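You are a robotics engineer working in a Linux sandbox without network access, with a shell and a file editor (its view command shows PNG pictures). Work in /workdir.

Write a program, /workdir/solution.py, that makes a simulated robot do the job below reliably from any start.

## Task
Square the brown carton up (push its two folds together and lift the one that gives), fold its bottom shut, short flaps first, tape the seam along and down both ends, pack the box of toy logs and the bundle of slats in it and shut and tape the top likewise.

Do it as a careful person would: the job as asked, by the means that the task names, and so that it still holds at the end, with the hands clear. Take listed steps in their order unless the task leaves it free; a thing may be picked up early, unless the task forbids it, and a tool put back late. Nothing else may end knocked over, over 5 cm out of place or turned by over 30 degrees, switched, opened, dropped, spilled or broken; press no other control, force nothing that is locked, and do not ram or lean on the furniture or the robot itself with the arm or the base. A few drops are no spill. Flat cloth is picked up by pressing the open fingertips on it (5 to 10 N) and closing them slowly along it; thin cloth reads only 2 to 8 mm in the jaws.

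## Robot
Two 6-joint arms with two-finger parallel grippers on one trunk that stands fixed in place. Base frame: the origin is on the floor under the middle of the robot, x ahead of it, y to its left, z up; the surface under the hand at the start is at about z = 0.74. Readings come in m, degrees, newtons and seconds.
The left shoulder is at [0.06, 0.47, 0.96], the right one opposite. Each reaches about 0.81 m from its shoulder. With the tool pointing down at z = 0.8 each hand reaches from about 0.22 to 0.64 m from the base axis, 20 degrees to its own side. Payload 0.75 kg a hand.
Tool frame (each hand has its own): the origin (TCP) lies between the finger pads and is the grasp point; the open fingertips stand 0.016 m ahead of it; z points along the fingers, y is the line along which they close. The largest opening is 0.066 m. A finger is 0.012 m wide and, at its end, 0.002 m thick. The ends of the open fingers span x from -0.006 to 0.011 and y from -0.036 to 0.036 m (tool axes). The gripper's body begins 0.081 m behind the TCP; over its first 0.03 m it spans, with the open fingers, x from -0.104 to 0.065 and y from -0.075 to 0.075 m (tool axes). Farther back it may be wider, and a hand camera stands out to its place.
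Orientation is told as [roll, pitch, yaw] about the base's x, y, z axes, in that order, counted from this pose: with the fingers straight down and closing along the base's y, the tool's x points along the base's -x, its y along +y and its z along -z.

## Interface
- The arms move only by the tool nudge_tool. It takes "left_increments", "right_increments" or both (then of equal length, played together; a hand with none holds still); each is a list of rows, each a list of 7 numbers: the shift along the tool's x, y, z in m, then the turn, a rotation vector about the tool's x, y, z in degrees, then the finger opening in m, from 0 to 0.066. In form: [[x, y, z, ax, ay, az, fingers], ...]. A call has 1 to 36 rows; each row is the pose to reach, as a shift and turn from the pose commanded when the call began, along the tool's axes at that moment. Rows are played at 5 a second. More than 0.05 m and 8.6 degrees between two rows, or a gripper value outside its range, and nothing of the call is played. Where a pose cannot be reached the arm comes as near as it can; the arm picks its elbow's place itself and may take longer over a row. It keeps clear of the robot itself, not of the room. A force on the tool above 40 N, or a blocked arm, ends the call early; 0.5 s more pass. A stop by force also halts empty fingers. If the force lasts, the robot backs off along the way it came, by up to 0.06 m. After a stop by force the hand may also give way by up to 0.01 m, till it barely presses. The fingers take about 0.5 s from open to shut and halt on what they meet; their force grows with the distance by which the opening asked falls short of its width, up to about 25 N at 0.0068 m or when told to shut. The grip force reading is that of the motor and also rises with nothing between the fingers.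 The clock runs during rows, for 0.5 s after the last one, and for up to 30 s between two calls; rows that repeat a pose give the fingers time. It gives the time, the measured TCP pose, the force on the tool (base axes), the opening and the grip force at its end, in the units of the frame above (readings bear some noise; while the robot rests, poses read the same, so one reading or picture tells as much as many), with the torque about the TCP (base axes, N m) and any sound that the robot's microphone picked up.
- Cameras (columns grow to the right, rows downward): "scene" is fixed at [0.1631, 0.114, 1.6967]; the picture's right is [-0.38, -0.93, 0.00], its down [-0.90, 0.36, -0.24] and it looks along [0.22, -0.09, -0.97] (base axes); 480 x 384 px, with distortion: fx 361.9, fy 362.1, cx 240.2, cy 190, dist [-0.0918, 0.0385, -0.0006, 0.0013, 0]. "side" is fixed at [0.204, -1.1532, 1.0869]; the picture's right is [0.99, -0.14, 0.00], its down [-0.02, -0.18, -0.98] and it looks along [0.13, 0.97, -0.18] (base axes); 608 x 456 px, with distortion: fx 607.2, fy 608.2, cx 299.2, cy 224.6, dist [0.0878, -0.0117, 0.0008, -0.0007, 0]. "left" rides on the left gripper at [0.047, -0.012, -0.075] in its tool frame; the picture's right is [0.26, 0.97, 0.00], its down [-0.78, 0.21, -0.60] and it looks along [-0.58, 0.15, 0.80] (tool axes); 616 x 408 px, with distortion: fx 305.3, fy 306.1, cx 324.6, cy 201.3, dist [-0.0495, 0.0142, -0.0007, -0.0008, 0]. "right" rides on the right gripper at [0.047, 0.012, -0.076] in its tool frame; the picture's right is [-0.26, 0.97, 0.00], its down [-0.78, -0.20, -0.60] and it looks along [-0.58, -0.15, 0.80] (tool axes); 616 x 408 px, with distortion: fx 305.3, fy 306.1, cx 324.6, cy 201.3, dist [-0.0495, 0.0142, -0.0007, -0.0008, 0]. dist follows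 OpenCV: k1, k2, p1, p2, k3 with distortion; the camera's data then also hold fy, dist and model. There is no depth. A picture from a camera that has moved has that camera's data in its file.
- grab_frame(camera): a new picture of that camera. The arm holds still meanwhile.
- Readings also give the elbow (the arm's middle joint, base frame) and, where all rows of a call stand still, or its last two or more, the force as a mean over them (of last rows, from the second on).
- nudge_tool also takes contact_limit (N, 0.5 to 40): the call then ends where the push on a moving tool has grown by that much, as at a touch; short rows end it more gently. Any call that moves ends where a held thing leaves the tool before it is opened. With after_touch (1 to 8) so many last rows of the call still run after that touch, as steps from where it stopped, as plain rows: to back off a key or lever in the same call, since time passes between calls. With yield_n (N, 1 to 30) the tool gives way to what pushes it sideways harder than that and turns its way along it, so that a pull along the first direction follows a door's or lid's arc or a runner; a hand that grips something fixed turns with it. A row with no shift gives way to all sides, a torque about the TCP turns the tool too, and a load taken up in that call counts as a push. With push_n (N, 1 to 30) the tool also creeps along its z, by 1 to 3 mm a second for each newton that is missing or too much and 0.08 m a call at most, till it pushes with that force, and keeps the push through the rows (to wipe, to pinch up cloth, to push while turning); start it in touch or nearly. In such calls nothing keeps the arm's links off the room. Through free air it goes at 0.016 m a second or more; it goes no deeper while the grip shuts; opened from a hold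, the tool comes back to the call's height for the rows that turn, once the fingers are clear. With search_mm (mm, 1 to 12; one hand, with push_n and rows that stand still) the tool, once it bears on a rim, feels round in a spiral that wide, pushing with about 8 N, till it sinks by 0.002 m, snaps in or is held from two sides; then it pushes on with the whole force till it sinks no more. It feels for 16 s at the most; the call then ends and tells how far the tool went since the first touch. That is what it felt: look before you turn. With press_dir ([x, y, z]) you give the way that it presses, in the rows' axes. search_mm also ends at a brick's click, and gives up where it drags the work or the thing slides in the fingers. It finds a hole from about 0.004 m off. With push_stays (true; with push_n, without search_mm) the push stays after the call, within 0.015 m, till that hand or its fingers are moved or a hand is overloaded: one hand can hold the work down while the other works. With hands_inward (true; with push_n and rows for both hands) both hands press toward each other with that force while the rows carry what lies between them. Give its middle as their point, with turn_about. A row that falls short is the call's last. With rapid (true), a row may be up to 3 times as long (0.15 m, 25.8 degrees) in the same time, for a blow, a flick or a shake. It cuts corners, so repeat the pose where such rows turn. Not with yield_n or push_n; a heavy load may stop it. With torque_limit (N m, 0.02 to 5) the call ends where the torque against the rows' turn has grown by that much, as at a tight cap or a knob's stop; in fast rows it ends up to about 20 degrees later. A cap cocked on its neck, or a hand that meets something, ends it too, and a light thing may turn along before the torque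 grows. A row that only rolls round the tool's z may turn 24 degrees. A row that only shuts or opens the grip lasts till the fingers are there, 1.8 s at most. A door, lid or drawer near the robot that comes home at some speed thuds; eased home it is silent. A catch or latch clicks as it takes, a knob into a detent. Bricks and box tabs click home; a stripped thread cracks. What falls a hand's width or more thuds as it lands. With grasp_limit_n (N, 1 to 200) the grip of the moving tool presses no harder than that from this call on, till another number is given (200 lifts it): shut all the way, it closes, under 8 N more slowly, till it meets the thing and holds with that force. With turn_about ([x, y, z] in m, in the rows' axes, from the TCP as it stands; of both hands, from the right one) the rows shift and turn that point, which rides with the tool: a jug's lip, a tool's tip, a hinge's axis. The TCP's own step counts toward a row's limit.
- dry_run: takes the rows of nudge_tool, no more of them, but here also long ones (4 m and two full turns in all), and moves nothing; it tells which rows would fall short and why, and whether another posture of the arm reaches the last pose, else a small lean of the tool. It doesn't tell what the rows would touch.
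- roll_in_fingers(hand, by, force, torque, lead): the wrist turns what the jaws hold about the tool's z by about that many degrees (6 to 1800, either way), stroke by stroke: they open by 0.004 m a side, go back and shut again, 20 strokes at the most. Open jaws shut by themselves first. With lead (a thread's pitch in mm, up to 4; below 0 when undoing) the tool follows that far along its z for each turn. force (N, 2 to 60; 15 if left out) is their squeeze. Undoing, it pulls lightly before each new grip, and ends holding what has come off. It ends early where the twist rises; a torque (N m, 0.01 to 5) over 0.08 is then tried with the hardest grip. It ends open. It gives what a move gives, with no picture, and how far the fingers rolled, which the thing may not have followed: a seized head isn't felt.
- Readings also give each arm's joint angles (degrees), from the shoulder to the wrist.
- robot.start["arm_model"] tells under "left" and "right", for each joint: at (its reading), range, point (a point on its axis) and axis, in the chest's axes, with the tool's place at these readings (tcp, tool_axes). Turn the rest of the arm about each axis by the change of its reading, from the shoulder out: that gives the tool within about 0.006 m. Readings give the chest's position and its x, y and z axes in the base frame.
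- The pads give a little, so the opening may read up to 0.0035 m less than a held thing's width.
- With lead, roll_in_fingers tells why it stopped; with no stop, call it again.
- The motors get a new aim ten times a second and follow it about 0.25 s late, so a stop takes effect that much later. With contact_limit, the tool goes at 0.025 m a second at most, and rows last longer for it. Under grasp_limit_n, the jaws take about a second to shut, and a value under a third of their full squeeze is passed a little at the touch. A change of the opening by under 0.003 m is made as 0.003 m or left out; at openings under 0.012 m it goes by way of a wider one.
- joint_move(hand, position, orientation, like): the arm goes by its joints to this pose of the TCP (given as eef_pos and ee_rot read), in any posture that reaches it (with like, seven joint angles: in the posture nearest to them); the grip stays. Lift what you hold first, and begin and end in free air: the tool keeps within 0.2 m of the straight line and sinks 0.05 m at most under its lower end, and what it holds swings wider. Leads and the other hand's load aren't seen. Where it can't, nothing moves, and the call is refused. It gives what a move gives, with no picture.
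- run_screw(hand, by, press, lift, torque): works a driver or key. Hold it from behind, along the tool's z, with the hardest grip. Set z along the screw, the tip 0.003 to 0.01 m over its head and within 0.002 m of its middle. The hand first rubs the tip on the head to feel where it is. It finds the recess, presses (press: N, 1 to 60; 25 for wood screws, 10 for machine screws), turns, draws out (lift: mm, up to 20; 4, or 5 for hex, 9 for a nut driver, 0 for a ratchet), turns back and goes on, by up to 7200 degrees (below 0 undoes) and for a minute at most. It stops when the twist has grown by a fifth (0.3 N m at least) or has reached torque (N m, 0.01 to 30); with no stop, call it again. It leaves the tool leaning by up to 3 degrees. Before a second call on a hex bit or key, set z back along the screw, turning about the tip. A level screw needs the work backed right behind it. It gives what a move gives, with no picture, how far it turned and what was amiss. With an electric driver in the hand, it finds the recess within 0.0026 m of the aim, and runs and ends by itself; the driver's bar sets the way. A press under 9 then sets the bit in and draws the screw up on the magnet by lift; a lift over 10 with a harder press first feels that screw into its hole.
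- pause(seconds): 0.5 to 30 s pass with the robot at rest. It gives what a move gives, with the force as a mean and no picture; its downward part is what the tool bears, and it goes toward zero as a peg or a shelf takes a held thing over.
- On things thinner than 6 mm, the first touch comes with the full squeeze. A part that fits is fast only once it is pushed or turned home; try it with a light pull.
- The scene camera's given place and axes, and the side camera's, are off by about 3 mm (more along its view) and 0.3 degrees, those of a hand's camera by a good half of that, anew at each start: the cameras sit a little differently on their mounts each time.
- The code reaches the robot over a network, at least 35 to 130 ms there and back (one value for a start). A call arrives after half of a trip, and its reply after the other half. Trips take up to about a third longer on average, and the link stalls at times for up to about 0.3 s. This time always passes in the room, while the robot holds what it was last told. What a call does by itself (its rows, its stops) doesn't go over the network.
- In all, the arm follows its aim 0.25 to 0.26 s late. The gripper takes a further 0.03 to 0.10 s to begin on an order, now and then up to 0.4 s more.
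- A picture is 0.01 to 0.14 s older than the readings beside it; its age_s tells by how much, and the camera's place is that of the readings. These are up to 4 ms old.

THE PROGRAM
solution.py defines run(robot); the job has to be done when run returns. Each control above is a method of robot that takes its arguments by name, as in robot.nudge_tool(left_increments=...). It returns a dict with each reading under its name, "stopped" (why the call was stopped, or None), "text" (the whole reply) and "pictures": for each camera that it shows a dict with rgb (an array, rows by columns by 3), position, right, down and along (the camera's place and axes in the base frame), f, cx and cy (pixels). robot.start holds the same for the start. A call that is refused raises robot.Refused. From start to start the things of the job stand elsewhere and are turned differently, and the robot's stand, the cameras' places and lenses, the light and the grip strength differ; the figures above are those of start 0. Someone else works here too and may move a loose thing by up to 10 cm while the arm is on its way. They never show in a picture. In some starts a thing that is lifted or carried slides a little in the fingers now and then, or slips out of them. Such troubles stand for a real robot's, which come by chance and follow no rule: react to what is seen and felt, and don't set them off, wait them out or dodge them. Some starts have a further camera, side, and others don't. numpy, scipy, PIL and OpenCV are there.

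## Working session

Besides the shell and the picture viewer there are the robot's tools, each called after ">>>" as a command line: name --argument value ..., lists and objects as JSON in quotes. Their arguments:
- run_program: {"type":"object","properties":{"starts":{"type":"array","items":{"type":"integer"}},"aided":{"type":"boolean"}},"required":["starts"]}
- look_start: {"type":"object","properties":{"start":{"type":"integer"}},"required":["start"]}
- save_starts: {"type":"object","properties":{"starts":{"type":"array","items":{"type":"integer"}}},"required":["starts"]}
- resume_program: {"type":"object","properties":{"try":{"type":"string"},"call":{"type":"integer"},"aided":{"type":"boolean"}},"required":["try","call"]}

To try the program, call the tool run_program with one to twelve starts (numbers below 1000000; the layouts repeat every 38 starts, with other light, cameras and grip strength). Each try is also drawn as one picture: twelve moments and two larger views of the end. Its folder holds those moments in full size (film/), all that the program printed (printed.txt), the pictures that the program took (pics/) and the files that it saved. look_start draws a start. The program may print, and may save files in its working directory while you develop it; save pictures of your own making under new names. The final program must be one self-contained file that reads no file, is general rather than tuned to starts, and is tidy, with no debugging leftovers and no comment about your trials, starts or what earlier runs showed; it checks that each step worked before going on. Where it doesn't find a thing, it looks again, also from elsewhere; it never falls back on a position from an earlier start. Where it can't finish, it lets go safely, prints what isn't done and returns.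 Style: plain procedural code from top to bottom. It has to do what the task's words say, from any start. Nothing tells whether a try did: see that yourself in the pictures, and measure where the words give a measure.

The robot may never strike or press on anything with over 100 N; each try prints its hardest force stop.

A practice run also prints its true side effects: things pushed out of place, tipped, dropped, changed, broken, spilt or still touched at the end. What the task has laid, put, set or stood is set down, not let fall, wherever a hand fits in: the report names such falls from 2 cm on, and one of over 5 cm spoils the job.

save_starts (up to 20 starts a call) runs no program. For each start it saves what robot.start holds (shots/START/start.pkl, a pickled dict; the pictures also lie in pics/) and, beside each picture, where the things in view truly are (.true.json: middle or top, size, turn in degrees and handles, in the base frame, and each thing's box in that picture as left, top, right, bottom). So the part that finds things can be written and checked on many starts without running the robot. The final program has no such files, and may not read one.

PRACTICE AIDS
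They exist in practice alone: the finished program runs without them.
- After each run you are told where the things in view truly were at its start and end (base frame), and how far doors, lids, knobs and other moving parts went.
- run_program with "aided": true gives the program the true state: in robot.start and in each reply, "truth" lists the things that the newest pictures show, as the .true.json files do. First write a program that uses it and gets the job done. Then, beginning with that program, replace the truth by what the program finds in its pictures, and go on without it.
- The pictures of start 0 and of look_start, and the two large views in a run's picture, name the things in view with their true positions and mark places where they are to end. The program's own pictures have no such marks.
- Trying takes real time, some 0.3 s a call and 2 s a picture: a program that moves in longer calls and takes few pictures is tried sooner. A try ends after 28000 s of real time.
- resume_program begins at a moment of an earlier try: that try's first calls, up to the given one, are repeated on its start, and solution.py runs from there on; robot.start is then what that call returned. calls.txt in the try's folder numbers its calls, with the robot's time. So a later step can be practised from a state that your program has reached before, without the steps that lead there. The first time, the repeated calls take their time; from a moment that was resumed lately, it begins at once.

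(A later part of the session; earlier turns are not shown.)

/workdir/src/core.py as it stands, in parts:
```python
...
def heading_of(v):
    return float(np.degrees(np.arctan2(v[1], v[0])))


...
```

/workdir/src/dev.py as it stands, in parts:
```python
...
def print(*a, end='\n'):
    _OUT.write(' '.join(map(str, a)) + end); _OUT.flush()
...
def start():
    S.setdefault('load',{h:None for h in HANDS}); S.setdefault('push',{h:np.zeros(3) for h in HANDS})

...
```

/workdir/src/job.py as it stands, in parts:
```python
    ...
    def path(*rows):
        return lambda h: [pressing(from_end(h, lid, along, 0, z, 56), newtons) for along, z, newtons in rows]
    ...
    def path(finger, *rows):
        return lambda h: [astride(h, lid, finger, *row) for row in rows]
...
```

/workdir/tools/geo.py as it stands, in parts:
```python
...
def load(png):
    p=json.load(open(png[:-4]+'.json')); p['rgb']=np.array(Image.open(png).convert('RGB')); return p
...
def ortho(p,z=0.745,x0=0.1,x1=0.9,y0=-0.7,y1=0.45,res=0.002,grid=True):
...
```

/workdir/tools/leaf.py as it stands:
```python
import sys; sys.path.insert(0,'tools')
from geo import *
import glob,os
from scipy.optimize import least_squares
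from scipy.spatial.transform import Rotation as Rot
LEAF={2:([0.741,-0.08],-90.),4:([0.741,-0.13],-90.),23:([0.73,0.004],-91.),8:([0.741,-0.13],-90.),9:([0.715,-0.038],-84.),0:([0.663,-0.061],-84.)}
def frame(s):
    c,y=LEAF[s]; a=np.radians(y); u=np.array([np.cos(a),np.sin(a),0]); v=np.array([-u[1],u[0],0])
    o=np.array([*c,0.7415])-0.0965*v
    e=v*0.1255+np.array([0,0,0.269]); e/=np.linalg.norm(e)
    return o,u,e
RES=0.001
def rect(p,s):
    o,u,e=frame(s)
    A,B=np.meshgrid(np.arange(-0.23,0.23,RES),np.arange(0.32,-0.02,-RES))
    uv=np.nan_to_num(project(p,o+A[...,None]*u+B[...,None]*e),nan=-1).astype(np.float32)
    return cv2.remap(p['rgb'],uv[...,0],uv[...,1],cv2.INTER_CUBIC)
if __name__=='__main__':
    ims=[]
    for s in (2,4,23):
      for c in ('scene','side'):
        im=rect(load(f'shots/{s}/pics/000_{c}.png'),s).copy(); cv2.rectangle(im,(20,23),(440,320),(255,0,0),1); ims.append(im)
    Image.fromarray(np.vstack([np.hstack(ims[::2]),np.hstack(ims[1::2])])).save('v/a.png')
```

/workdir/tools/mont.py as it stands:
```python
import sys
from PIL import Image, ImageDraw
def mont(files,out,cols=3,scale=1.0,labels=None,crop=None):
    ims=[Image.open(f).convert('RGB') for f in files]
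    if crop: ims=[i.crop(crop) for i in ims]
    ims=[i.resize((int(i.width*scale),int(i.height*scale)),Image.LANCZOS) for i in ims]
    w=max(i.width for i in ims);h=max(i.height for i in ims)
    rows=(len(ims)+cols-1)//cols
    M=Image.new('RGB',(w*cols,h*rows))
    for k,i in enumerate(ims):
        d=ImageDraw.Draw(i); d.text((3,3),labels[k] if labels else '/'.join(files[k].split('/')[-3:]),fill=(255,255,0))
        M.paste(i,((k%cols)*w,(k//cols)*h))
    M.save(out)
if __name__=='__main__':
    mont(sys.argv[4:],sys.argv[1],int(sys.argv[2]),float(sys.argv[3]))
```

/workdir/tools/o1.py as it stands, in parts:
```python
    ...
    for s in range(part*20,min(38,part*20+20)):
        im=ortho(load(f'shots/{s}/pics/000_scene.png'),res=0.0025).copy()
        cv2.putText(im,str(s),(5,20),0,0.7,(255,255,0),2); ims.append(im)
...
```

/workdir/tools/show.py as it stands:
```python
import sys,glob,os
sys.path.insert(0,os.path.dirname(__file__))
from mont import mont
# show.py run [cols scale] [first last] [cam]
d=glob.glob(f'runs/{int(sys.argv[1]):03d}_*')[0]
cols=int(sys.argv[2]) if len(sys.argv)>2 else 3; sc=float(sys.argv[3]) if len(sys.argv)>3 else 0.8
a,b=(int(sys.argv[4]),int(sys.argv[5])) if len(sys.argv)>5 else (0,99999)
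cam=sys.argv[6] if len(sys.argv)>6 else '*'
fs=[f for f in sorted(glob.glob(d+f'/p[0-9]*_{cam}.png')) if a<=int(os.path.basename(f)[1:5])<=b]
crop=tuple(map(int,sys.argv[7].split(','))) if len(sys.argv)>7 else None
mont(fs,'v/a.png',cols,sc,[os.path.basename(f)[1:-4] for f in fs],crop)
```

```bash
cd /workdir; sed -n '/^#17 /,/find up/p' runs/066_start2/log.txt | cut -c1-150; sed -n '/^#9[0-9] /,/find open/p' runs/066_start2/log.txt | cut -c1-150 | tail -18;  sed -n '/^#146 /,/pic 183/p' runs/066_start2/log.txt | grep "^#" | cut -c1-260
```

```text
#17 t39 | r [451 -210 1005] e[-3 0 6] a0.9 F[-10 -2 -1] w66.1
#18 t41 | l [435 87 841] e[0 0 1] a0.3 F[0 1 3] w0.0 | r [454 -209 840] e[1 0 0] a0.2 F[-10 -2  3] w66.1
#19 t44 | l [449 64 840] e[13 14 0] a1.9 F[-10 25  8] w0.0 | r [458 -186 841] e[6 -14  1] a0.7 F[-13 -20 11] w66.1
  pic 20 clamped lb=0 rb=-0 bb=0 fb=1 lw=81 | C[452 -54 813] y89
#21 t46 | l [447 64 924] e[10 13 -7] a1.7 F[-2 12 -7] w0.0 | r [458 -186 925] e[6 -14 -5] a1.5 F[-1 -14 -6] w66.1
  pic 22 lifted lb=0 rb=-0 bb=0 fb=1 lw=89 | C[451 -58 897] y89
#23 t49 | l [380 25 919] e[6  9 -12] a1.7 F[6 8 -6] w0.0 | r [456 -213 922] e[11 -15  1] a2.4 F[12 -13 -2] w66.1
  pic 24 half lb=0 rb=-0 bb=0 fb=1 lw=82 | C[403 -94 902] y108
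#25 t52 | l [293 -35 925] e[-8 -1 -5] a1.4 F[-10 14  0] w0.0 | r [458 -219 925] e[11 -9 2] a2.6 F[6 -7 -4] w66.1
  pic 26 turned lb=0 rb=-0 bb=0 fb=1 lw=76 | C[ 357 -134  919] y139
#27 t55 | l [292 -37 866] e[-9 -2 1] a1.3 F[-6 4 7] w0.0 | r [459 -218 863] e[13 -8 6] a2.7 F[1 -9 5] w66.1
#28 t57 | l [276 -6 863] e[-1 1 -2] a0.2 F[5 -7 -6] w0.0 | r [473 -238 858] e[1 -1 1] a0.3 F[-10  0  3] w66.1
#29 t59 | l [266  5 1064] e[0 0 -1] a0.4 F[0 0 -4] w0.0 | r [481 -248 1058] e[0 0 1] a0.5 F[0 0 -6] w66.1
  find up rb=-0 lb=0 bb=0 fb=1 ft=1 lw=76 | C[ 352 -132  856] y139
#91 t196 | r [396 -380 765] e[0 -1 0] a0.3 F[-4 -1 3] w21.8
#92 t199 | r [396 -377 961] e[-1 1 -2] a0.5 F[0 -1 -5] w65.7
  find up ft=1 bt=1 lw=92 | C[ 347 -131  856] y137
#94 t202 | l [242 -29 1017] e[1 -3 -5] a0.7 F[3 -9 -2] w66.1
#95 t205 | r [456 -235 1025] e[-2 0 7] a1.0 F[-16 -3 -4] w65.7
#96 t207 | l [241 -26 862] e[0 0 0] a0.4 F[0 -2 4] w0.0 | r [458 -235 860] e[-1 0 2] a0.2 F[4 0 4] w65.7
#97 t209 | l [260 -49 855] e[-8 2 -6] a1.5 F[-12 19  4] w0.0 | r [441 -222 858] e[9 -12  0] a1.5 F[20 -5 -1] w65.9
  pic 98 clamped ft=1 bt=1 lw=92 | C[ 350 -131  856] y135
#99 t211 | l [260 -51 934] e[-8  0 -12] a1.7 F[-8 11 -6] w0.0 | r [439 -224 941] e[8 -14 -1] a1.8 F[8 -9 -4] w65.9
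  pic 100 lifted ft=1 lw=92 | C[ 348 -132  937] y135
#101 t216 | l [295 -12 940] e[-6 1 -6] a1.3 F[-4 3 -4] w0.0 | r [430 -222 936] e[12 -16  1] a2.7 F[-2 -15  2] w66.1
  pic 102 half ft=1 lw=92 | C[ 354 -118  934] y124
#103 t222 | l [318 16 937] e[0 4 -9] a1.1 F[0 5 -4] w0.0 | r [426 -207 944] e[12 -18 -5] a2.1 F[17 -12 -3] w65.7
  pic 104 turned ft=1 lw=92 | C[364 -96 921] y116
#105 t227 | l [315 15 800] e[-3 5 -7] a0.9 F[-10 19  7] w0.0 | r [425 -205 805] e[10 -16 -3] a1.8 F[-4 -17  4] w66.1
#106 t229 | l [303 43 806] e[1 0 0] a0.3 F[5 -6 -5] w0.0 | r [431 -221 807] e[0 1 -1] a0.2 F[-9 -2 3] w65.7
#107 t231 | l [296  57 1006] e[1 0 0] a0.3 F[-1 0 -5] w0.0 | r [438 -236 1006] e[0 0 -2] a0.3 F[-1 0 -5] w65.7
  find open ft=1 lw=92 | C[364 -90 787] y118
#146 t300 | l [300 40 968] e[2 -3 -4] a0.4 F[6 -10 -2] w47.5
#147 t302 | r [428 -223 980] e[-2 -3 6] a0.7 F[-10 -3 -1] w0.0
#148 t304 | l [297 42 812] e[0 -2 0] a0.3 F[-3 6 4] w0.0 | r [430 -219 815] e[0 0 1] a0.5 F[3 0 3] w65.9
#149 t307 | l [313 16 811] e[0 0 0] a0.1 F[0 1 0] w0.0 | r [425 -204 814] e[0 0 0] a0.1 F[-1 -2 0] w66.1 stopped in row 8 (left hand): the force on the tool passed its limit at 40 N (the readings are from after the stop); the commanded pose is now the measured
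#151 t308 | l [314 15 812] e[-1 5 -1] a0.5 F[-12 24  6] w0.0 | r [425 -204 814] e[11 -17  0] a1.9 F[-2 -19 -2] w66.1
#153 t310 | l [300 -14 812] e[-2 3 -1] a0.6 F[-11 22  4] w0.0 | r [438 -214 821] e[13 -14  7] a2.6 F[-3 -15  3] w66.1
#155 t312 | l [286 -45 812] e[-5 1 0] a0.7 F[-12 20  2] w0.0 | r [448 -224 822] e[13 -13  8] a2.6 F[-3 -12  1] w66.1
#157 t312 | l [286 -45 813] e[-5 1 0] a0.7 F[-11 18  3] w0.0 | r [449 -225 822] e[13 -13  8] a2.5 F[-4 -12  2] w66.1
#158 t314 | l [268 -22 823] e[3 -4 10] a1.5 F[4 -9 -5] w0.0 | r [463 -238 824] e[3 1 10] a1.3 F[-13 -2  2] w65.9
#159 t316 | l [256  -7 1023] e[1 0 10] a1.4 F[-1 0 -6] w0.0 | r [470 -250 1025] e[0 0 11] a1.3 F[-1 0 -5] w65.9
#161 t319 | l [240  5 971] e[2 -3 12] a1.8 F[1 -1 2] w0.0
#162 t320 | r [472 -256 972] e[2 0 13] a1.6 F[2 1 4] w65.9
#163 t322 | l [261 -19 900] e[0 -1 1] a0.3 F[-3 8 3] w56.0 | r [448 -230 899] e[1 0 0] a0.4 F[3 0 3] w56.0
#164 t326 | l [298 -60 846] e[2 -2 0] a0.4 F[2 -5 12] w56.0 | r [411 -189 845] e[-1 1 -1] a0.4 F[-10 -2 10] w56.0
#166 t328 | l [262 -19 898] e[1 -1 -1] a0.1 F[4 -9 -4] w56.0 | r [447 -229 899] e[0 1 0] a0.4 F[-12 -2  0] w56.0
#167 t331 | l [344 -18 879] e[1 1 0] a0.2 F[-4 8 2] w66.1 | r [364 -229 879] e[0 0 0] a0.2 F[0 0 2] w65.9
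#168 t333 | l [341 -29 859] e[2 0 7] a3.0 F[-3 9 26] w64.3 | r [368 -217 858] e[0 3 5] a2.9 F[-7 -3 26] w64.3
#170 t338 | l [318 -48 858] e[0 -2 3] a1.2 F[4 -11 24] w48.8 | r [383 -198 856] e[-7 3 1] a2.4 F[-14 -2 26] w49.7
#172 t340 | r [373 -193 870] e[0 0 -1] a0.1 F[-7 -4 2] w50.2 stopped in row 8 (left hand): the force on the tool passed its limit at 53 N (the readings are from after the stop); the commanded pose is now the measured one
#174 t343 | r [394 -214 844] e[-1 4 4] a1.1 F[1 3 9] w66.1
#176 t346 | l [316 -41 910] e[2 -12 48] a5.4 F[6 -13 -2] w66.1
#178 t348 | l [310 -42 874] e[-3 -13 34] a4.2 F[0 -2 4] w66.1
#180 t355 | l [320 -79 965] e[-1 -11 65] a7.2 F[-4 10 0] w66.1
#181 t357 | l [306 -94 899] e[-9 -18 48] a6.0 F[-6 2 8] w65.0
#182 t360 | r [463 -291 933] e[2 0 3] a1.1 F[-11 -2 -2] w65.9
```

```bash
cd /workdir; sed -n '/short/,/shut/p' runs/060*/log.txt | cut -c1-135; sed -n '/find up/,/find shut/p' runs/066_start2/log.txt | cut -c1-135 | sed -n '10,22p'; python3 - <<'E'
import sys; sys.path.insert(0,'tools')
from mont import mont
mont([f'runs/066_start2/p{n:04d}_scene.png' for n in (169,171,173)],'v/a.png',3,2.6,None,(150,100,290,240))
E
```

```text
  pic 155 short rt=96 lt=96 ft=-14 bt=-15 lw=91 | C[362 -98 787] y131
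#156 t306 | l [270  8 898] e[0 0 -1] a0.2 F[4 -8 -4] w56.5 | r [454 -204 899] e[0 0 0] a0.4 F[-13 -3  0] w56.2
#157 t309 | l [353  8 878] e[0 0 -1] a0.1 F[-3 8 2] w65.7 | r [372 -204 879] e[0 -1 0] a0.4 F[2 0 2] w64.3
#158 t312 | l [350 -4 859] e[2 -1 7] a2.9 F[-5 13 26] w64.1 | r [375 -190 858] e[-1 3 6] a2.2 F[-11 -6 26] w64.1
  pic 159 pressed rt=97 lt=97 bt=5 ft=-1 lw=91 | C[362 -98 787] y132
#160 t316 | l [329 -22 859] e[2 -1 3] a1.6 F[7 -15 18] w50.4 | r [392 -173 857] e[-5 2 1] a2.1 F[-10 -2 26] w50.0
  pic 161 rolled rt=97 lt=97 bt=60 ft=57 lw=91 | C[361 -98 787] y130
#162 t320 | r [397 -191 862] e[-5 3 -1] a0.9 F[5 6 3] w66.1
  pic 163 out lt=97 rt=88 ft=59 bt=66 lw=91 | C[359 -99 787] y129
#164 t321 | r [399 -191 839] e[-3 2 -1] a1.1 F[6 2 26] w66.1
  pic 165 down rt=90 lt=97 ft=59 bt=90 lw=91 | C[359 -99 787] y129
#166 t325 | l [327  0 863] e[5 2 1] a0.6 F[8 -9 2] w66.1
  pic 167 out rt=90 lt=90 bt=90 ft=58 lw=91 | C[358 -96 787] y129
#168 t326 | l [321 -3 841] e[0 0 0] a0.4 F[0 0 26] w65.2
  pic 169 down rt=90 lt=90 bt=90 ft=90 lw=91 | C[358 -96 787] y129
#170 t333 | l [329 -42 900] e[0 0 1] a0.1 F[-4 9 1] w65.5
#171 t336 | l [327 -46 853] e[3 3 2] a0.4 F[-3 10 23] w65.7
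#172 t338 | r [469 -266 929] e[0 0 0] a0.1 F[-12 -3 -1] w66.1
  pic 173 shut lt=90 ft=90 bt=90 rt=90 lw=91 | C[358 -96 787] y129
  pic 39 pressed lb=115 rb=115 fb=2 bb=2 bt=1 lw=87 | C[ 353 -129  856] y142
#40 t83 | l [316 -57 920] e[9 3 -6] a0.9 F[9 -9 21] w49.0 | r [390 -199 920] e[-8 5 -6] a2.6 F[-16  0 18] w50.2
  pic 41 rolled rb=112 lb=112 fb=63 bb=64 bt=8 ft=-4 lw=91 | C[ 354 -126  856] y138
#42 t86 | r [399 -219 931] e[-5 2 -1] a0.9 F[0 4 5] w66.1
  pic 43 out lb=113 rb=88 bb=66 fb=62 bt=7 ft=-3 lw=91 | C[ 354 -126  856] y138
#44 t88 | r [402 -219 909] e[-3 2 -2] a0.9 F[5 2 23] w66.1
  pic 45 down lb=113 bb=66 bt=6 ft=-2 lw=92 | C[ 352 -128  856] y137
#46 t92 | l [306 -39 930] e[5 3 -2] a0.8 F[7 -12  4] w66.1
  pic 47 out bb=63 ft=-2 bt=6 lw=92 | C[ 352 -127  856] y137
#48 t93 | l [302 -44 909] e[2 0 -1] a0.7 F[2 -5 25] w65.5
  pic 49 down bt=6 ft=-2 lw=92 | C[ 351 -127  856] y137
#50 t100 | l [313 -80 968] e[1 0 -2] a0.2 F[-1 0 2] w65.5
#51 t102 | l [310 -86 923] e[2 3 1] a0.6 F[0 2 22] w65.3
```

View /workdir/v/a.png

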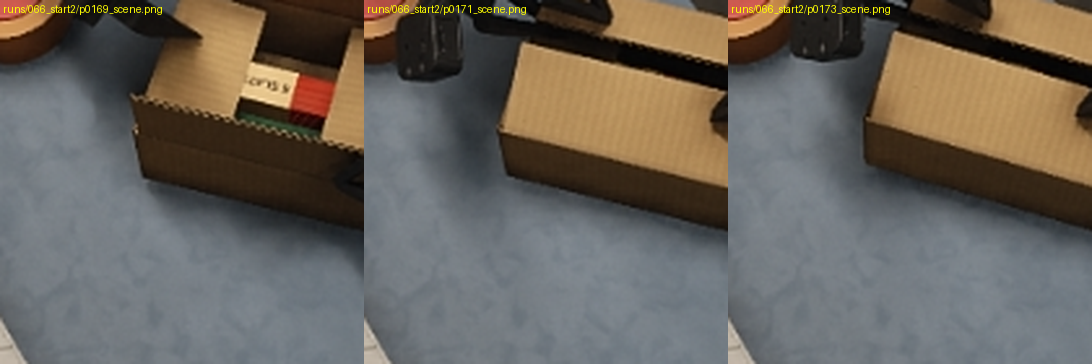

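```bash
cd /workdir; sed -n '/find shut/,/Trace/p' runs/066_start23/log.txt | cut -c1-105;  sed -n '/find shut/,/find up/p' runs/066_start2/log.txt | cut -c1-105 | sed -n '8,32p'; python3 tools/show.py 66 3 1 0 0 2>/dev/null; ls runs/066_start23/film
```

```text
  find shut bt=3 ft=1 lw=92 | C[ 354 -132  856] y138
#62 t124 | r [579 -319 1119] e[4 0 -9] a0.9 F[16 -1 0] w21.8
  gun pry 0.4 piv -12.9 [38  1 -5]
#64 t127 | r [589 -339 967] e[1 0 -1] a0.0 F[3 1 0] w21.8
  pic 65 roller [-146   -1  -37] read [-146    0  -41] lean -49 pry -1 piv 0 bt=2 ft=1 lw=92 | C[ 353 -13
  gun pry -0.9 piv 0.4 [41  0 -4]
#67 t129 | r [563 -320 969] e[4 -8 2] a1.8 F[17 -5 -5] w21.8 heard: rip
  pic 68 roller [-120   -1  -46] read [-119   -1  -42] lean -45 pry 1 piv 0 bt=2 ft=1 lw=92 | C[ 353 -134
#69 t134 | r [539 -295 1059] e[0 0 1] a0.2 F[13 -1 -2] w21.8 heard: rip, rip
  pic 70 roller [-112   -1   13] read [-108    0   19] lean -33 pry 2 piv 0 bt=2 ft=1 lw=92 | C[ 353 -134
#71 t141 | r [421 -189 1101] e[0 -1 16] a2.5 F[8 2 8] w21.8 heard: rip, rip
#72 t142 | r [410 -179 1101] e[0 -2 16] a2.6 F[8 2 7] w21.8 heard: rip
  pic 73 roller [-2 -2 14] read [-5  7 15] lean -11 pry -0 piv 2 bt=2 ft=1 lw=92 | C[ 353 -134  856] y138
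#74 t146 | l [365 -63 961] e[0 0 0] a0.3 F[-7 9 -1] w0.0
#75 t149 | l [367 -66 920] e[2 -3 19] a2.1 F[0 2 16] w0.0
#76 t154 | r [339 -116 1100] e[-1 -2 15] a2.8 F[3 0 3] w21.8 heard: rip, rip, rip
  pic 77 roller [96 -4 15] read [93  6 15] lean -12 pry -1 piv 3 ft=3 lw=92 | C[ 352 -134  856] y138
#78 t161 | r [212  0 1070] e[-4 2 -2] a1.8 F[-2 -9 -8] w22.1
#79 t166 | r [152  54 1014] e[-4 1 -2] a1.5 F[2 -12 -5] w22.3
  pic 80 roller [125 -17 -16] read [118   0  -6] lean 60 pry -4 piv 4 ft=2 lw=92 | C[ 352 -136  856] y138
#81 t169 | r [156 49 972] e[-6 2 -1] a1.9 F[-5 6 0] w22.7 heard: rip
  pic 82 roller [124 -35 -59] read [112   0 -49] lean 59 pry -4 piv 10 ft=2 lw=92 | C[ 353 -136  856] y13
#83 t174 | r [224 -12 1046] e[-7 3 2] a2.2 F[-5 10 -5] w22.9 heard: snap
  pic 84 roller [136 -32 -47] read [117   0 -43] lean 23 pry -5 piv 9 ft=2 lw=92 | C[ 353 -136  856] y138
#85 t178 | r [241 -25 1149] e[0 -1 1] a0.5 F[0  1 -11] w22.1
  pic 86 roller [147  -6  49] read [140   1  51] lean 12 pry -2 piv 1 ft=2 lw=92 | C[ 353 -136  856] y138
#87 t182 | r [555 -310 1159] e[0 -1 -3] a0.1 F[-14 -1 -13] w21.6
#88 t186 | l [224 -16 1043] e[0 0 2] a0.3 F[1 0 -5] w65.9
Traceback (most recent call last):
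#69 t134 | r [538 -298 1062] e[2 1 1] a0.4 F[14 -1 -2] w22.0 heard: rip
  pic 70 roller [-113    2   13] read [-109    2   17] lean -33 pry 2 piv -0 bt=2 ft=2 lw=92 | C[ 348 -13
#71 t141 | r [419 -189 1105] e[0 0 14] a2.5 F[10 3 7] w21.8 heard: rip, rip, rip
#72 t142 | r [408 -180 1105] e[0 -1 14] a2.5 F[7 4 6] w21.8 heard: rip
  pic 73 roller [ 0  1 14] read [-4  8 13] lean -12 pry -1 piv 2 bt=2 ft=2 lw=92 | C[ 348 -132  856] y137
#74 t147 | l [360 -62 961] e[0 0 0] a0.3 F[-8 10 -1] w0.0
#75 t149 | l [363 -65 922] e[3 -3 21] a2.2 F[0 1 17] w0.0
#76 t154 | r [338 -116 1104] e[0 -2 14] a2.7 F[2 -1 2] w21.8 heard: rip, rip, rip
  pic 77 roller [96  1 14] read [93  7 13] lean -12 pry -1 piv 2 ft=4 lw=92 | C[ 346 -133  856] y137
#78 t161 | r [217  -2 1083] e[-2 1 -2] a0.7 F[-1 -12 -8] w22.1
#79 t167 | r [147  61 1021] e[-3 0 -1] a0.9 F[3 -15 -4] w22.3
  pic 80 roller [124   0 -11] read [115  -1  -4] lean 61 pry -3 piv -1 ft=3 lw=92 | C[ 346 -133  856] y13
#81 t169 | r [150 58 978] e[-6 2 -1] a1.9 F[-5 5 -1] w22.7 heard: rip, rip
  pic 82 roller [124   2 -60] read [113   2 -49] lean 59 pry -5 piv -1 ft=3 lw=92 | C[ 347 -133  856] y13
#83 t175 | r [223  -8 1054] e[-4 2 3] a1.6 F[-2 14 -2] w22.9 heard: snap
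  pic 84 roller [132   3 -47] read [113   2 -42] lean 23 pry -6 piv -1 ft=3 lw=92 | C[ 347 -133  856] y13
#85 t178 | r [239 -22 1156] e[0 -1 1] a0.5 F[0  1 -10] w22.9
  pic 86 roller [157   1  50] read [139  -1  51] lean 10 pry -5 piv -1 ft=3 lw=92 | C[ 347 -133  856] y13
#87 t183 | r [551 -314 1163] e[-1 -1 -4] a0.3 F[-15  1 -12] w21.8
#88 t187 | l [219 -12 1042] e[-1 1 1] a0.3 F[0 -1 -5] w66.1
#89 t191 | r [398 -377 1010] e[2 2 -3] a0.6 F[9 6 -2] w21.8
#90 t194 | r [395 -379 814] e[-1 0 1] a0.3 F[-5 -1 3] w21.8
#91 t196 | r [396 -380 765] e[0 -1 0] a0.3 F[-4 -1 3] w21.8
#92 t199 | r [396 -377 961] e[-1 1 -2] a0.5 F[0 -1 -5] w65.7
00_0s.png
01_17s.png
02_32s.png
03_48s.png
04_64s.png
05_82s.png
06_93s.png
07_112s.png
08_127s.png
09_143s.png
10_166s.png
11_186s.png
```

```bash
cd /workdir; python3 - <<'E'
from PIL import Image
import glob
for f in sorted(glob.glob('runs/066_start23/film/*'))[-2:]: print(Image.open(f).size)
print(Image.open('runs/066_start23/film.png').size)
im=Image.open('runs/066_start23/film.png'); w,h=im.size; im.crop((0,h*3//5,w,h)).save('v/a.png')
E
```

```text
(640, 400)
(640, 400)
(1280, 1000)
```

View /workdir/v/a.png

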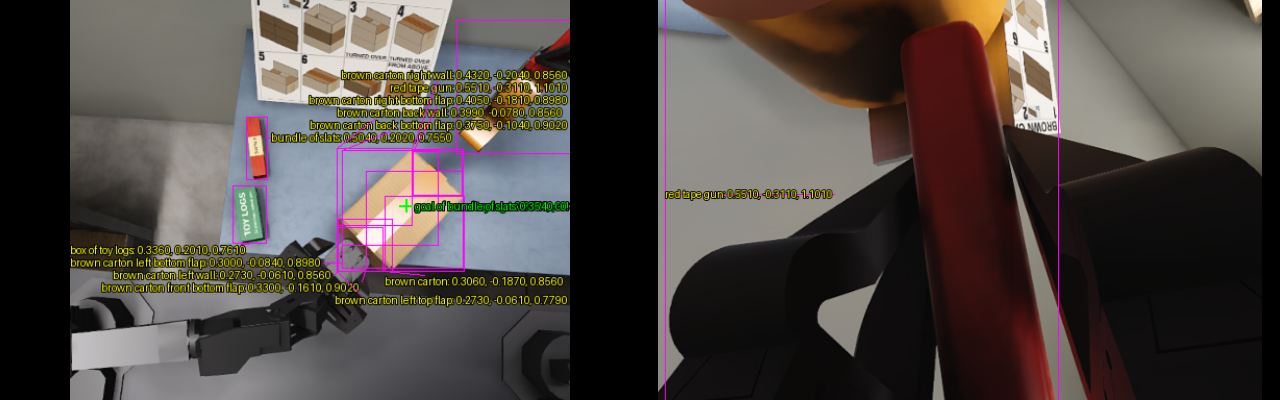

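```bash
cd /workdir; cat > /tmp/g.py <<'E'
import pickle,sys,numpy as np
exec(open('src/core.py').read()); exec(open('src/job.py').read())
for d,ns in (('runs/066_start23',(65,68,73,77,80,82,84,86)),('runs/066_start2',(65,68,73,77,80,82,84,86))):
    L={x['n']:x for x in pickle.load(open(d+'/log.pkl','rb'))}
    for n in ns:
        T={t['name']:t for t in L[n]['reply']['truth']}; t=T['red tape gun']; St=L[n]['S']
        R=St['at']['right'][1]@St['gun'][1].T; hp=np.array(t['handles'][0]); g=R.T@(St['at']['right'][0]-hp)
        print(d[-2:],n,'true yaw %.0f tilt %.0f'%(t['yaw']%180,t['tilt']),'| model x-yaw %.1f z-head %.1f z-tilt %.1f'%(heading_of(R[:,0])%180,heading_of(R[:,2])%180+90,np.degrees(np.arccos(R[2,2]))),'grip',np.round(g*1000),St['joints']['right'].round(), np.round(L[n-1]['reply']['right_grasp_force']))
E
python3 /tmp/g.py
```

```text
23 65 true yaw 139 tilt 90 | model x-yaw 137.9 z-head 137.8 z-tilt 90.0 grip [41. -0. -4.] [ -5.  39.  68.  64.  82. -45.] 32.0
23 68 true yaw 137 tilt 91 | model x-yaw 136.9 z-head 137.9 z-tilt 91.1 grip [40.  1. -4.] [ -3.  33.  79.  65.  76. -50.] 32.0
23 73 true yaw 139 tilt 90 | model x-yaw 124.2 z-head 136.8 z-tilt 92.4 grip [40.  1. -4.] [ 32.  -7. 102.  28.  44. -20.] 32.0
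23 77 true yaw 141 tilt 89 | model x-yaw 125.7 z-head 136.7 z-tilt 92.2 grip [40. -1. -4.] [ 48.  -9. 104.  13.  38.   3.] 32.0
23 80 true yaw 134 tilt 90 | model x-yaw 138.1 z-head 137.7 z-tilt 90.8 grip [40. -2. -4.] [100.  38.  67. -68.  90.  38.] 32.0
23 82 true yaw 129 tilt 91 | model x-yaw 138.6 z-head 138.1 z-tilt 91.1 grip [41. -2. -0.] [100.  40.  73. -68.  88.  45.] 32.0
23 84 true yaw 119 tilt 85 | model x-yaw 139.5 z-head 137.6 z-tilt 91.0 grip [40. -3. -0.] [ 87.  10.  93. -49.  62.  50.] 32.0
23 86 true yaw 136 tilt 89 | model x-yaw 139.0 z-head 137.5 z-tilt 90.4 grip [39. -2. -7.] [ 80.   3.  80. -32.  66.  34.] 32.0
t2 65 true yaw 137 tilt 90 | model x-yaw 137.1 z-head 137.2 z-tilt 90.0 grip [34.  4. -6.] [ -6.  38.  69.  64.  84. -46.] 27.0
t2 68 true yaw 136 tilt 91 | model x-yaw 136.0 z-head 137.0 z-tilt 91.0 grip [34.  4. -6.] [ -4.  32.  79.  66.  79. -51.] 27.0
t2 73 true yaw 135 tilt 90 | model x-yaw 124.3 z-head 136.0 z-tilt 92.2 grip [34.  4. -5.] [ 31.  -7. 100.  28.  48. -19.] 26.0
t2 77 true yaw 136 tilt 90 | model x-yaw 125.2 z-head 135.9 z-tilt 92.1 grip [34.  4. -6.] [ 48.  -9. 102.  14.  43.   4.] 27.0
t2 80 true yaw 138 tilt 90 | model x-yaw 137.1 z-head 136.9 z-tilt 90.4 grip [36.  1. -8.] [100.  41.  60. -65.  95.  33.] 27.0
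t2 82 true yaw 139 tilt 90 | model x-yaw 138.1 z-head 137.6 z-tilt 91.1 grip [36. -1. -8.] [100.  42.  66. -65.  92.  41.] 27.0
t2 84 true yaw 140 tilt 91 | model x-yaw 138.8 z-head 137.0 z-tilt 91.0 grip [34. -1. -8.] [ 86.  12.  89. -46.  66.  47.] 27.0
t2 86 true yaw 139 tilt 90 | model x-yaw 136.9 z-head 136.6 z-tilt 90.1 grip [34. -0. -8.] [ 80.   5.  75. -30.  72.  33.] 27.0
```

```bash
cd /workdir; python3 - <<'E'
from PIL import Image
ims=[Image.open('runs/066_start23/film/10_166s.png').convert('RGB')]
for n in (80,82): ims.append(Image.open(f'runs/066_start23/p{n:04d}_scene.png').crop((160,170,360,370)).resize((400,400),Image.LANCZOS).point(lambda v:255*(v/255)**0.6))
M=Image.new('RGB',(1440,400)); x=0
for i in ims: M.paste(i,(x,0)); x+=i.width
M.save('v/a.png')
E
```

```text
(no output)
```

View /workdir/v/a.png

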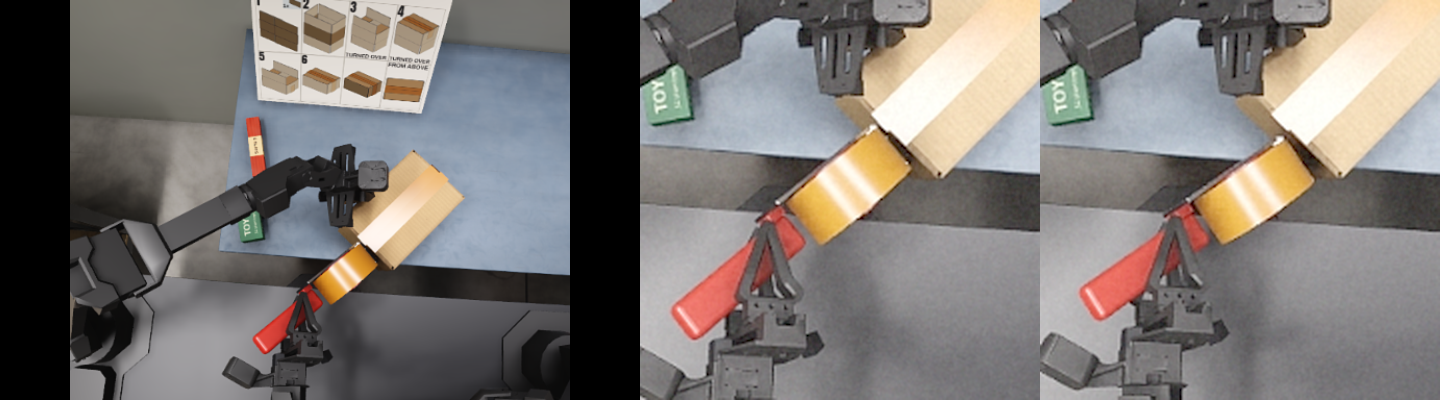

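```bash
cd /workdir; cat tools/leaf3.py; echo ----; cat tools/leaf2.py | head -60; ls runs/006_start2 | head -8; tail -25 runs/006_start2/solution.py
```

```text
import sys; sys.path.insert(0,'tools')
from leaf import *
from kin import fk
np.set_printoptions(precision=2,suppress=True,linewidth=220)
D=pickle.load(open('tools/cal.pkl','rb'))
D=[o for o in D if len(o['uv'])>40]
for o in D:
    h=o['h'];q=np.array(o['q'])[[0,1,3,4,5,6]]; o['q6']=q
    p0,R0,el,wr=fk(h,q,True); o['p0']=p0;o['R0']=R0
    J=[];T=[]
    for j in range(6):
        d=np.zeros(6);d[j]=0.01; p1,R1,e1,w1=fk(h,q+d,True)
        m=(0.7*(p1-0.12*R1[:,2]-0.015*R1[:,0]-p0+0.12*R0[:,2]+0.015*R0[:,0])+0.9*((e1+w1)/2-(el+wr)/2)+0.4*(e1-el))[2]/np.radians(0.01)*-9.8
        J.append(m)
    o['J']=np.array(J)
    oo,u,e=frame(o['s']); o['ab']=np.stack([(o['P']-oo)@u,(o['P']-oo)@e],1)[::6]; o['uv']=o['uv'][::6]
def model(o,x,g):
    dq=x[:6]+g[:6]*o['J']+g[6:12]*np.tanh(o['J']/0.02)
    p0,R0=o['p0'],o['R0']
    p1,R1=fk(o['h'],o['q6']+dq)
    pt=p1.copy();Rt=R1@R0.T
    R1=R1@Rot.from_rotvec(x[6:9],degrees=True).as_matrix(); p1=p1+R1@x[9:12]*0.001
    c=dict(o['cam']); Rd=R1@R0.T
    for k in('right','down','along'): c[k]=Rd@np.array(c[k])
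    c['position']=p1+Rd@(np.array(c['position'])-p0)
    return c,pt-p0,Rt
ST=(2,4,23)
def pts(o,x):
    H=np.eye(3)+np.append(x[:8],0).reshape(3,3)*0.01*np.array([[1,1,.1],[1,1,.1],[3,3,1]])
    ab=np.c_[o['ab'],np.ones(len(o['ab']))]@H.T; ab=ab[:,:2]/ab[:,2:]
    oo,u,e=frame(o['s']); t=x[8]; n=np.cross(u,e); e=e*np.cos(t*.01)+n*np.sin(t*.01)
    k=ST.index(o['s']); y=x[9+4*k:13+4*k]
    P=ab[:,:1]*u+ab[:,1:]*e
    return oo+Rot.from_rotvec([0,0,y[3]],degrees=True).apply(P)+y[:3]*0.001
for mode in (0,1,2):
    def parts(x,o):
        k=ST.index(o['s'])*2+(o['h']=='right')
        g=x[21:33]*np.repeat([mode>0,mode>1],6)
        return x[33+12*k:45+12*k],g
    def one(x,o): return project(model(o,*parts(x,o))[0],pts(o,x))-o['uv']
    def res(x):
        return np.concatenate([one(x,o).ravel() for o in D]+[x[:9]*0.1,x[9:21]*np.tile([2,2,2,6],3),x[21:33]*3,(x[33:].reshape(6,12)*np.repeat([0.5,0.5,10,1.5],3)).ravel()])
    from scipy.sparse import lil_matrix
    N=33+72; m=len(res(np.zeros(N))); sp=np.zeros((m,N),bool); i=0
    for o in D:
        k=ST.index(o['s'])*2+(o['h']=='right'); n=2*len(o['uv']); sp[i:i+n,:33]=1; sp[i:i+n,33+12*k:45+12*k]=1; i+=n
    sp[i:]=np.eye(N,dtype=bool)
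    from scipy.optimize._numdiff import approx_derivative,group_columns
    gr=group_columns(sp)
    x=np.zeros(N)
    for it in range(6):
        f=res(x); Jm=approx_derivative(res,x,method='2-point',abs_step=1e-4,sparsity=(sp,gr)).toarray()
        w=np.ones(m) if it<2 else 1/np.sqrt(1+f*f); w[-N:]=1
        x=x-np.linalg.solve(Jm.T@(Jm*w[:,None]),Jm.T@(w*f))
    class r: cost=np.sum(np.sqrt(1+res(x)**2)-1)
    print('mode',mode,'cost',r.cost,'leaf',x[:9],x[9:21],'\n flex',x[21:27],'bl',x[27:33])
    for s in ST:
      for h in('left','right'):
        O=[o for o in D if o['s']==s and o['h']==h]
        e=[np.linalg.norm(one(x,o).mean(0)) for o in O]; a,g=parts(x,O[0])
        E=np.array([model(o,a,g)[1] for o in O])*1000
        print(s,h,'px',np.round(np.mean(e),2),np.round(np.max(e),2),'dq',a[:6],'cam',a[6:12],'tcp',E.mean(0),E.std(0))
print(np.mean([o['J'] for o in D],0),np.std([o['J'] for o in D],0))
----
import sys; sys.path.insert(0,'tools')
from leaf import *
sift=cv2.SIFT_create(3000,contrastThreshold=0.02)
def gray(a): return cv2.cvtColor(a,cv2.COLOR_RGB2GRAY)
def setpose(p,x,p0):
    q=dict(p); R=Rot.from_rotvec(x[:3]).as_matrix()
    for k in('right','down','along'): q[k]=R@np.array(p0[k])
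    q['position']=np.array(p0['position'])+x[3:]; return q
def solve(p,s,ref):
    k0,d0=sift.detectAndCompute(gray(ref),None)
    q=p;x=np.zeros(6)
    o,u,e=frame(s)
    f=lambda pt:o+(pt[:,:1]*RES-0.23)*u+(0.32-pt[:,1:]*RES)*e
    for it in range(3):
        im=rect(q,s)
        k,d=sift.detectAndCompute(gray(im),None)
        if d is None or len(k)<10: return None
        m=[a for a,b in cv2.BFMatcher().knnMatch(d,d0,k=2) if a.distance<0.8*b.distance]
        if len(m)<10: return None
        a=np.array([k[i.queryIdx].pt for i in m]);b=np.array([k0[i.trainIdx].pt for i in m])
        H,inl=cv2.findHomography(a,b,cv2.RANSAC,2.5)
        if H is None or inl.sum()<15: return None
        inl=inl.ravel()>0
        uv=project(q,f(a[inl]));P=f(b[inl])
        r=least_squares(lambda x:(project(setpose(p,x,p),P)-uv).ravel(),x,loss='soft_l1',f_scale=0.3); x=r.x
        q=setpose(p,x,p)
    return q,x,uv,P,np.std(r.fun)
ref=rect(load('shots/4/pics/000_scene.png'),4)
for rnd in range(2):
    out=[];st=[]
    for s in (2,4,23):
        L={e['n']:e for e in pickle.load(open(f'runs/006_start{s}/log.pkl','rb'))}
        for f in sorted(glob.glob(f'runs/006_start{s}/p0*.png')):
            n=int(os.path.basename(f)[1:5]);h=f.split('_')[-1][:-4]
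            p=load(f); r=solve(p,s,ref)
            if r is None: continue
            m=max(k for k in L if k<n and 'time_s' in L[k]['reply']); rep=L[m]['reply']
            prev=[k for k in L if k<m and 'time_s' in L[k]['reply']]
            out.append(dict(s=s,h=h,n=n,x=r[1],uv=r[2],P=r[3],sd=r[4],q=rep[h+'_joint angles'],F=rep[h+'_ft_force'],M=rep[h+'_moment'],pos=rep[h+'_eef_pos'],rot=rep[h+'_ee_rot'],cam={k:v for k,v in p.items() if k!='rgb'}))
            st.append(rect(r[0],s))
        if rnd==0: break
    ref=np.median(st,0).astype(np.uint8)
    print(len(out),np.median([len(o['uv']) for o in out]),np.median([o['sd'] for o in out]))
Image.fromarray(ref).resize((1380,1020),Image.LANCZOS).save('v/a.png'); Image.fromarray(ref).save('tools/leafref.png')
pickle.dump(out,open('tools/cal.pkl','wb'))
calls.txt
film
film.png
log.pkl
log.txt
p0002_left.json
p0002_left.png
p0003_right.json
def campose(h,p,target,roll):
    # tool axes so that the camera looks at target (aim above the picture's middle)
    v=unit(np.array(target)-p)
    hd=np.degrees(np.arctan2(v[1],v[0])); dip=-np.degrees(np.arcsin(v[2]))
    R=aim(hd,dip)@turn(UP,roll)
    a=unit([-0.45,0.12 if h=='left' else -0.12,0.88])
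    q=Rot.align_vectors([[0,0,1.]],[a])[0].as_matrix()
    return R@q
def experiment():
    rng=np.random.default_rng(1)
    c=np.array([0.70,-0.08,0.86])
    for k in range(22):
        g={}
        for h,s in (('left',1),('right',-1)):
            p=np.array([rng.uniform(0.30,0.48),s*rng.uniform(0.12,0.33)-(0.0 if s>0 else 0.03),rng.uniform(0.88,1.08)])
            roll=rng.uniform(-100,100) if k%2 else rng.uniform(-25,25)
            if abs(roll)>40: p[2]=max(p[2],0.95)
            g[h]=(p,campose(h,p,c,roll))
        move(step=0.045,swing=8.4,**g)
        look('left');look('right')
        if k%5==4:
            d=rng.normal(size=3); d=unit(d)*0.03; t=turn(rng.normal(size=3),8)
            for sg in(1,-1):
                move(**{h:[(g[h][0]+sg*d,(t if sg>0 else t.T)@g[h][1]),g[h]] for h in HANDS})
                look('left');look('right')
```

```bash
cd /workdir; python3 - <<'E'
import sys; sys.path.insert(0,'tools')
from geo import *
ims=[]
for s in range(38):
    p=load(f'shots/{s}/pics/000_scene.png'); im=ortho(p,0.745,0.18,0.85,-0.62,0.38,0.0044,False).copy()
    cv2.putText(im,'%d (%d,%d,%d) f%d'%(s,*np.round(np.array(p['position'])*100),p['f']),(2,146),0,0.36,(255,255,0)); ims.append(im)
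ims+=[0*im]*4
Image.fromarray(np.vstack([np.hstack(ims[i:i+6]) for i in range(0,42,6)])).save('v/a.png')
E
```

```text
(no output)
```

View /workdir/v/a.png

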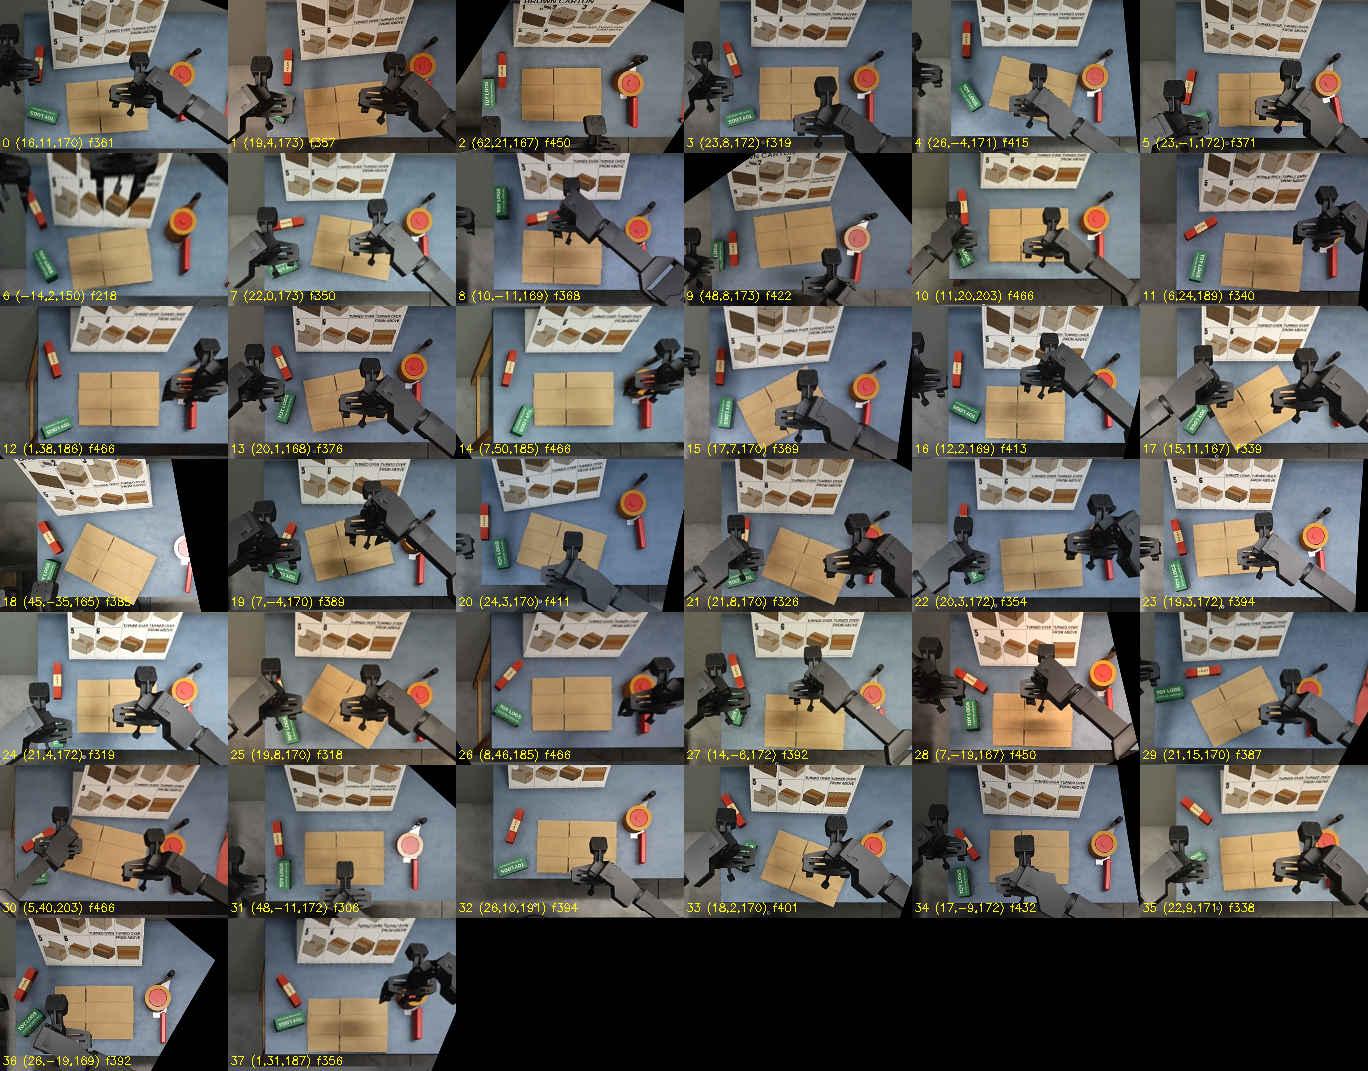

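```bash
cd /workdir; sed 's/for mode in (0,1,2)/for mode in (0,1)/' tools/leaf3.py > /tmp/l3.py; time python3 /tmp/l3.py | cut -c1-200; python3 - <<'E'
import pickle,numpy as np
A=[]
for s in range(38):
    st=pickle.load(open(f'/workdir/shots/{s}/start.pkl','rb')); A.append([*st['left_eef_pos'],*st['left_ee_rot'],*st['right_eef_pos'],*st['right_ee_rot']])
print(np.min(A,0),np.max(A,0)); print({k:(v if k!='rgb' else v.shape) for k,v in st['pictures']['left'].items()})
E
```

```text
mode 0 cost 681.784657505943 leaf [ 1.82  1.99 -4.   -1.34 -2.02 -7.49 -1.9   0.51 -8.67] [-0.85  1.46  0.31 -0.04  0.85  0.31  0.45 -0.04 -2.97 -1.7   0.92 -0.06] 
 flex [0. 0. 0. 0. 0. 0.] bl [0. 0. 0. 0. 0. 0.]
2 left px 0.18 0.36 dq [ 0.08  0.19 -0.11  0.01 -0.07  2.12] cam [-0.17 -0.09 -0.01 -1.01  0.51  0.46] tcp [ 0.6  -0.73 -0.69] [0.21 0.2  0.2 ]
2 right px 0.17 0.46 dq [ 1.21  0.06  0.32 -4.25 -0.16 -0.96] cam [ 0.1  -0.07 -0.    0.24  0.52 -0.88] tcp [-4.92 13.41  3.46] [3.1  5.96 3.53]
4 left px 0.2 0.58 dq [-1.57 -0.16  0.01  4.88 -0.73 -1.43] cam [ 0.07 -0.1   0.    0.37  1.66 -1.22] tcp [ 5.65  1.98 11.82] [3.98 3.42 4.62]
4 right px 0.16 0.35 dq [-0.9   0.17 -0.2   1.37  0.14  2.24] cam [-0.19 -0.11  0.01  0.63  0.92 -0.51] tcp [ 3.84 -6.65 -1.78] [1.23 2.08 1.26]
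23 left px 0.22 0.82 dq [-0.01 -0.15  0.35  1.36 -0.97  1.38] cam [ 0.11 -0.02 -0.   -1.61  0.23  0.46] tcp [ 1.36 -2.2   2.45] [1.26 1.54 1.23]
23 right px 0.28 0.75 dq [ 0.68  0.05  0.16 -3.13  1.49 -1.79] cam [ 0.12 -0.02 -0.    0.41 -0.04 -0.1 ] tcp [-2.81  6.82  6.13] [2.95 4.77 4.47]
mode 1 cost 681.0485600803715 leaf [ 1.81  2.   -4.02 -1.34 -2.03 -7.35 -1.9   0.5  -8.66] [-0.73  1.46  0.23 -0.04  0.98  0.3   0.37 -0.05 -2.84 -1.7   0.85 -0.07] 
 flex [-0.   -0.    0.   -0.04 -0.01  0.14] bl [0. 0. 0. 0. 0. 0.]
2 left px 0.18 0.36 dq [ 0.08  0.25 -0.17  0.01 -0.06  2.1 ] cam [-0.17 -0.1  -0.01 -0.94  0.56  0.44] tcp [ 0.8  -0.76 -0.68] [0.22 0.22 0.2 ]
2 right px 0.18 0.43 dq [ 1.2   0.11  0.27 -4.24 -0.15 -0.97] cam [ 0.11 -0.07 -0.    0.21  0.53 -0.83] tcp [-4.81 13.5   3.46] [3.09 5.95 3.53]
4 left px 0.21 0.6 dq [-1.58 -0.1  -0.05  4.88 -0.72 -1.44] cam [ 0.07 -0.1   0.    0.43  1.72 -1.25] tcp [ 5.87  1.95 11.83] [4.   3.42 4.63]
4 right px 0.16 0.36 dq [-0.91  0.23 -0.25  1.38  0.15  2.23] cam [-0.18 -0.12  0.01  0.59  0.91 -0.43] tcp [ 3.96 -6.56 -1.78] [1.23 2.09 1.27]
23 left px 0.22 0.84 dq [-0.01 -0.08  0.29  1.35 -0.96  1.36] cam [ 0.1  -0.02 -0.   -1.53  0.27  0.44] tcp [ 1.55 -2.22  2.45] [1.27 1.53 1.24]
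23 right px 0.27 0.72 dq [ 0.67  0.1   0.11 -3.11  1.5  -1.8 ] cam [ 0.13 -0.02 -0.    0.37 -0.06 -0.04] tcp [-2.71  6.91  6.13] [2.94 4.76 4.46]
[-0.    4.99  2.79 -0.06 -0.09  0.  ] [0.   1.81 0.87 0.3  0.33 0.07]
[ 0.2645  0.0889  0.9588 -1.4     0.3    -0.1     0.2662 -0.2219  0.9685
 -0.7     0.2    -0.1   ] [ 0.4559  0.7223  1.0769  0.7     1.6     0.1     0.3978 -0.0177  1.0777
 -0.4     0.6     0.3   ]
{'position': array([0.285 , 0.7008, 1.0673]), 'right': array([-0.2557,  0.9666, -0.0169]), 'down': array([0.7919, 0.2194, 0.5698]), 'along': array([ 0.5546,  0.1323, -0.8216]), 'f': 305.3, 'cx': 324.6, 'cy': 201.3, 'fy': 306.1, 'dist': array([-0.0495,  0.0142, -0.0007, -0.0008,  0.    ]), 'model': 'radial', 'age_s': 0.051, 'rgb': (408, 616, 3)}
real	0m15.180s
user	0m16.464s
sys	0m0.086s
```

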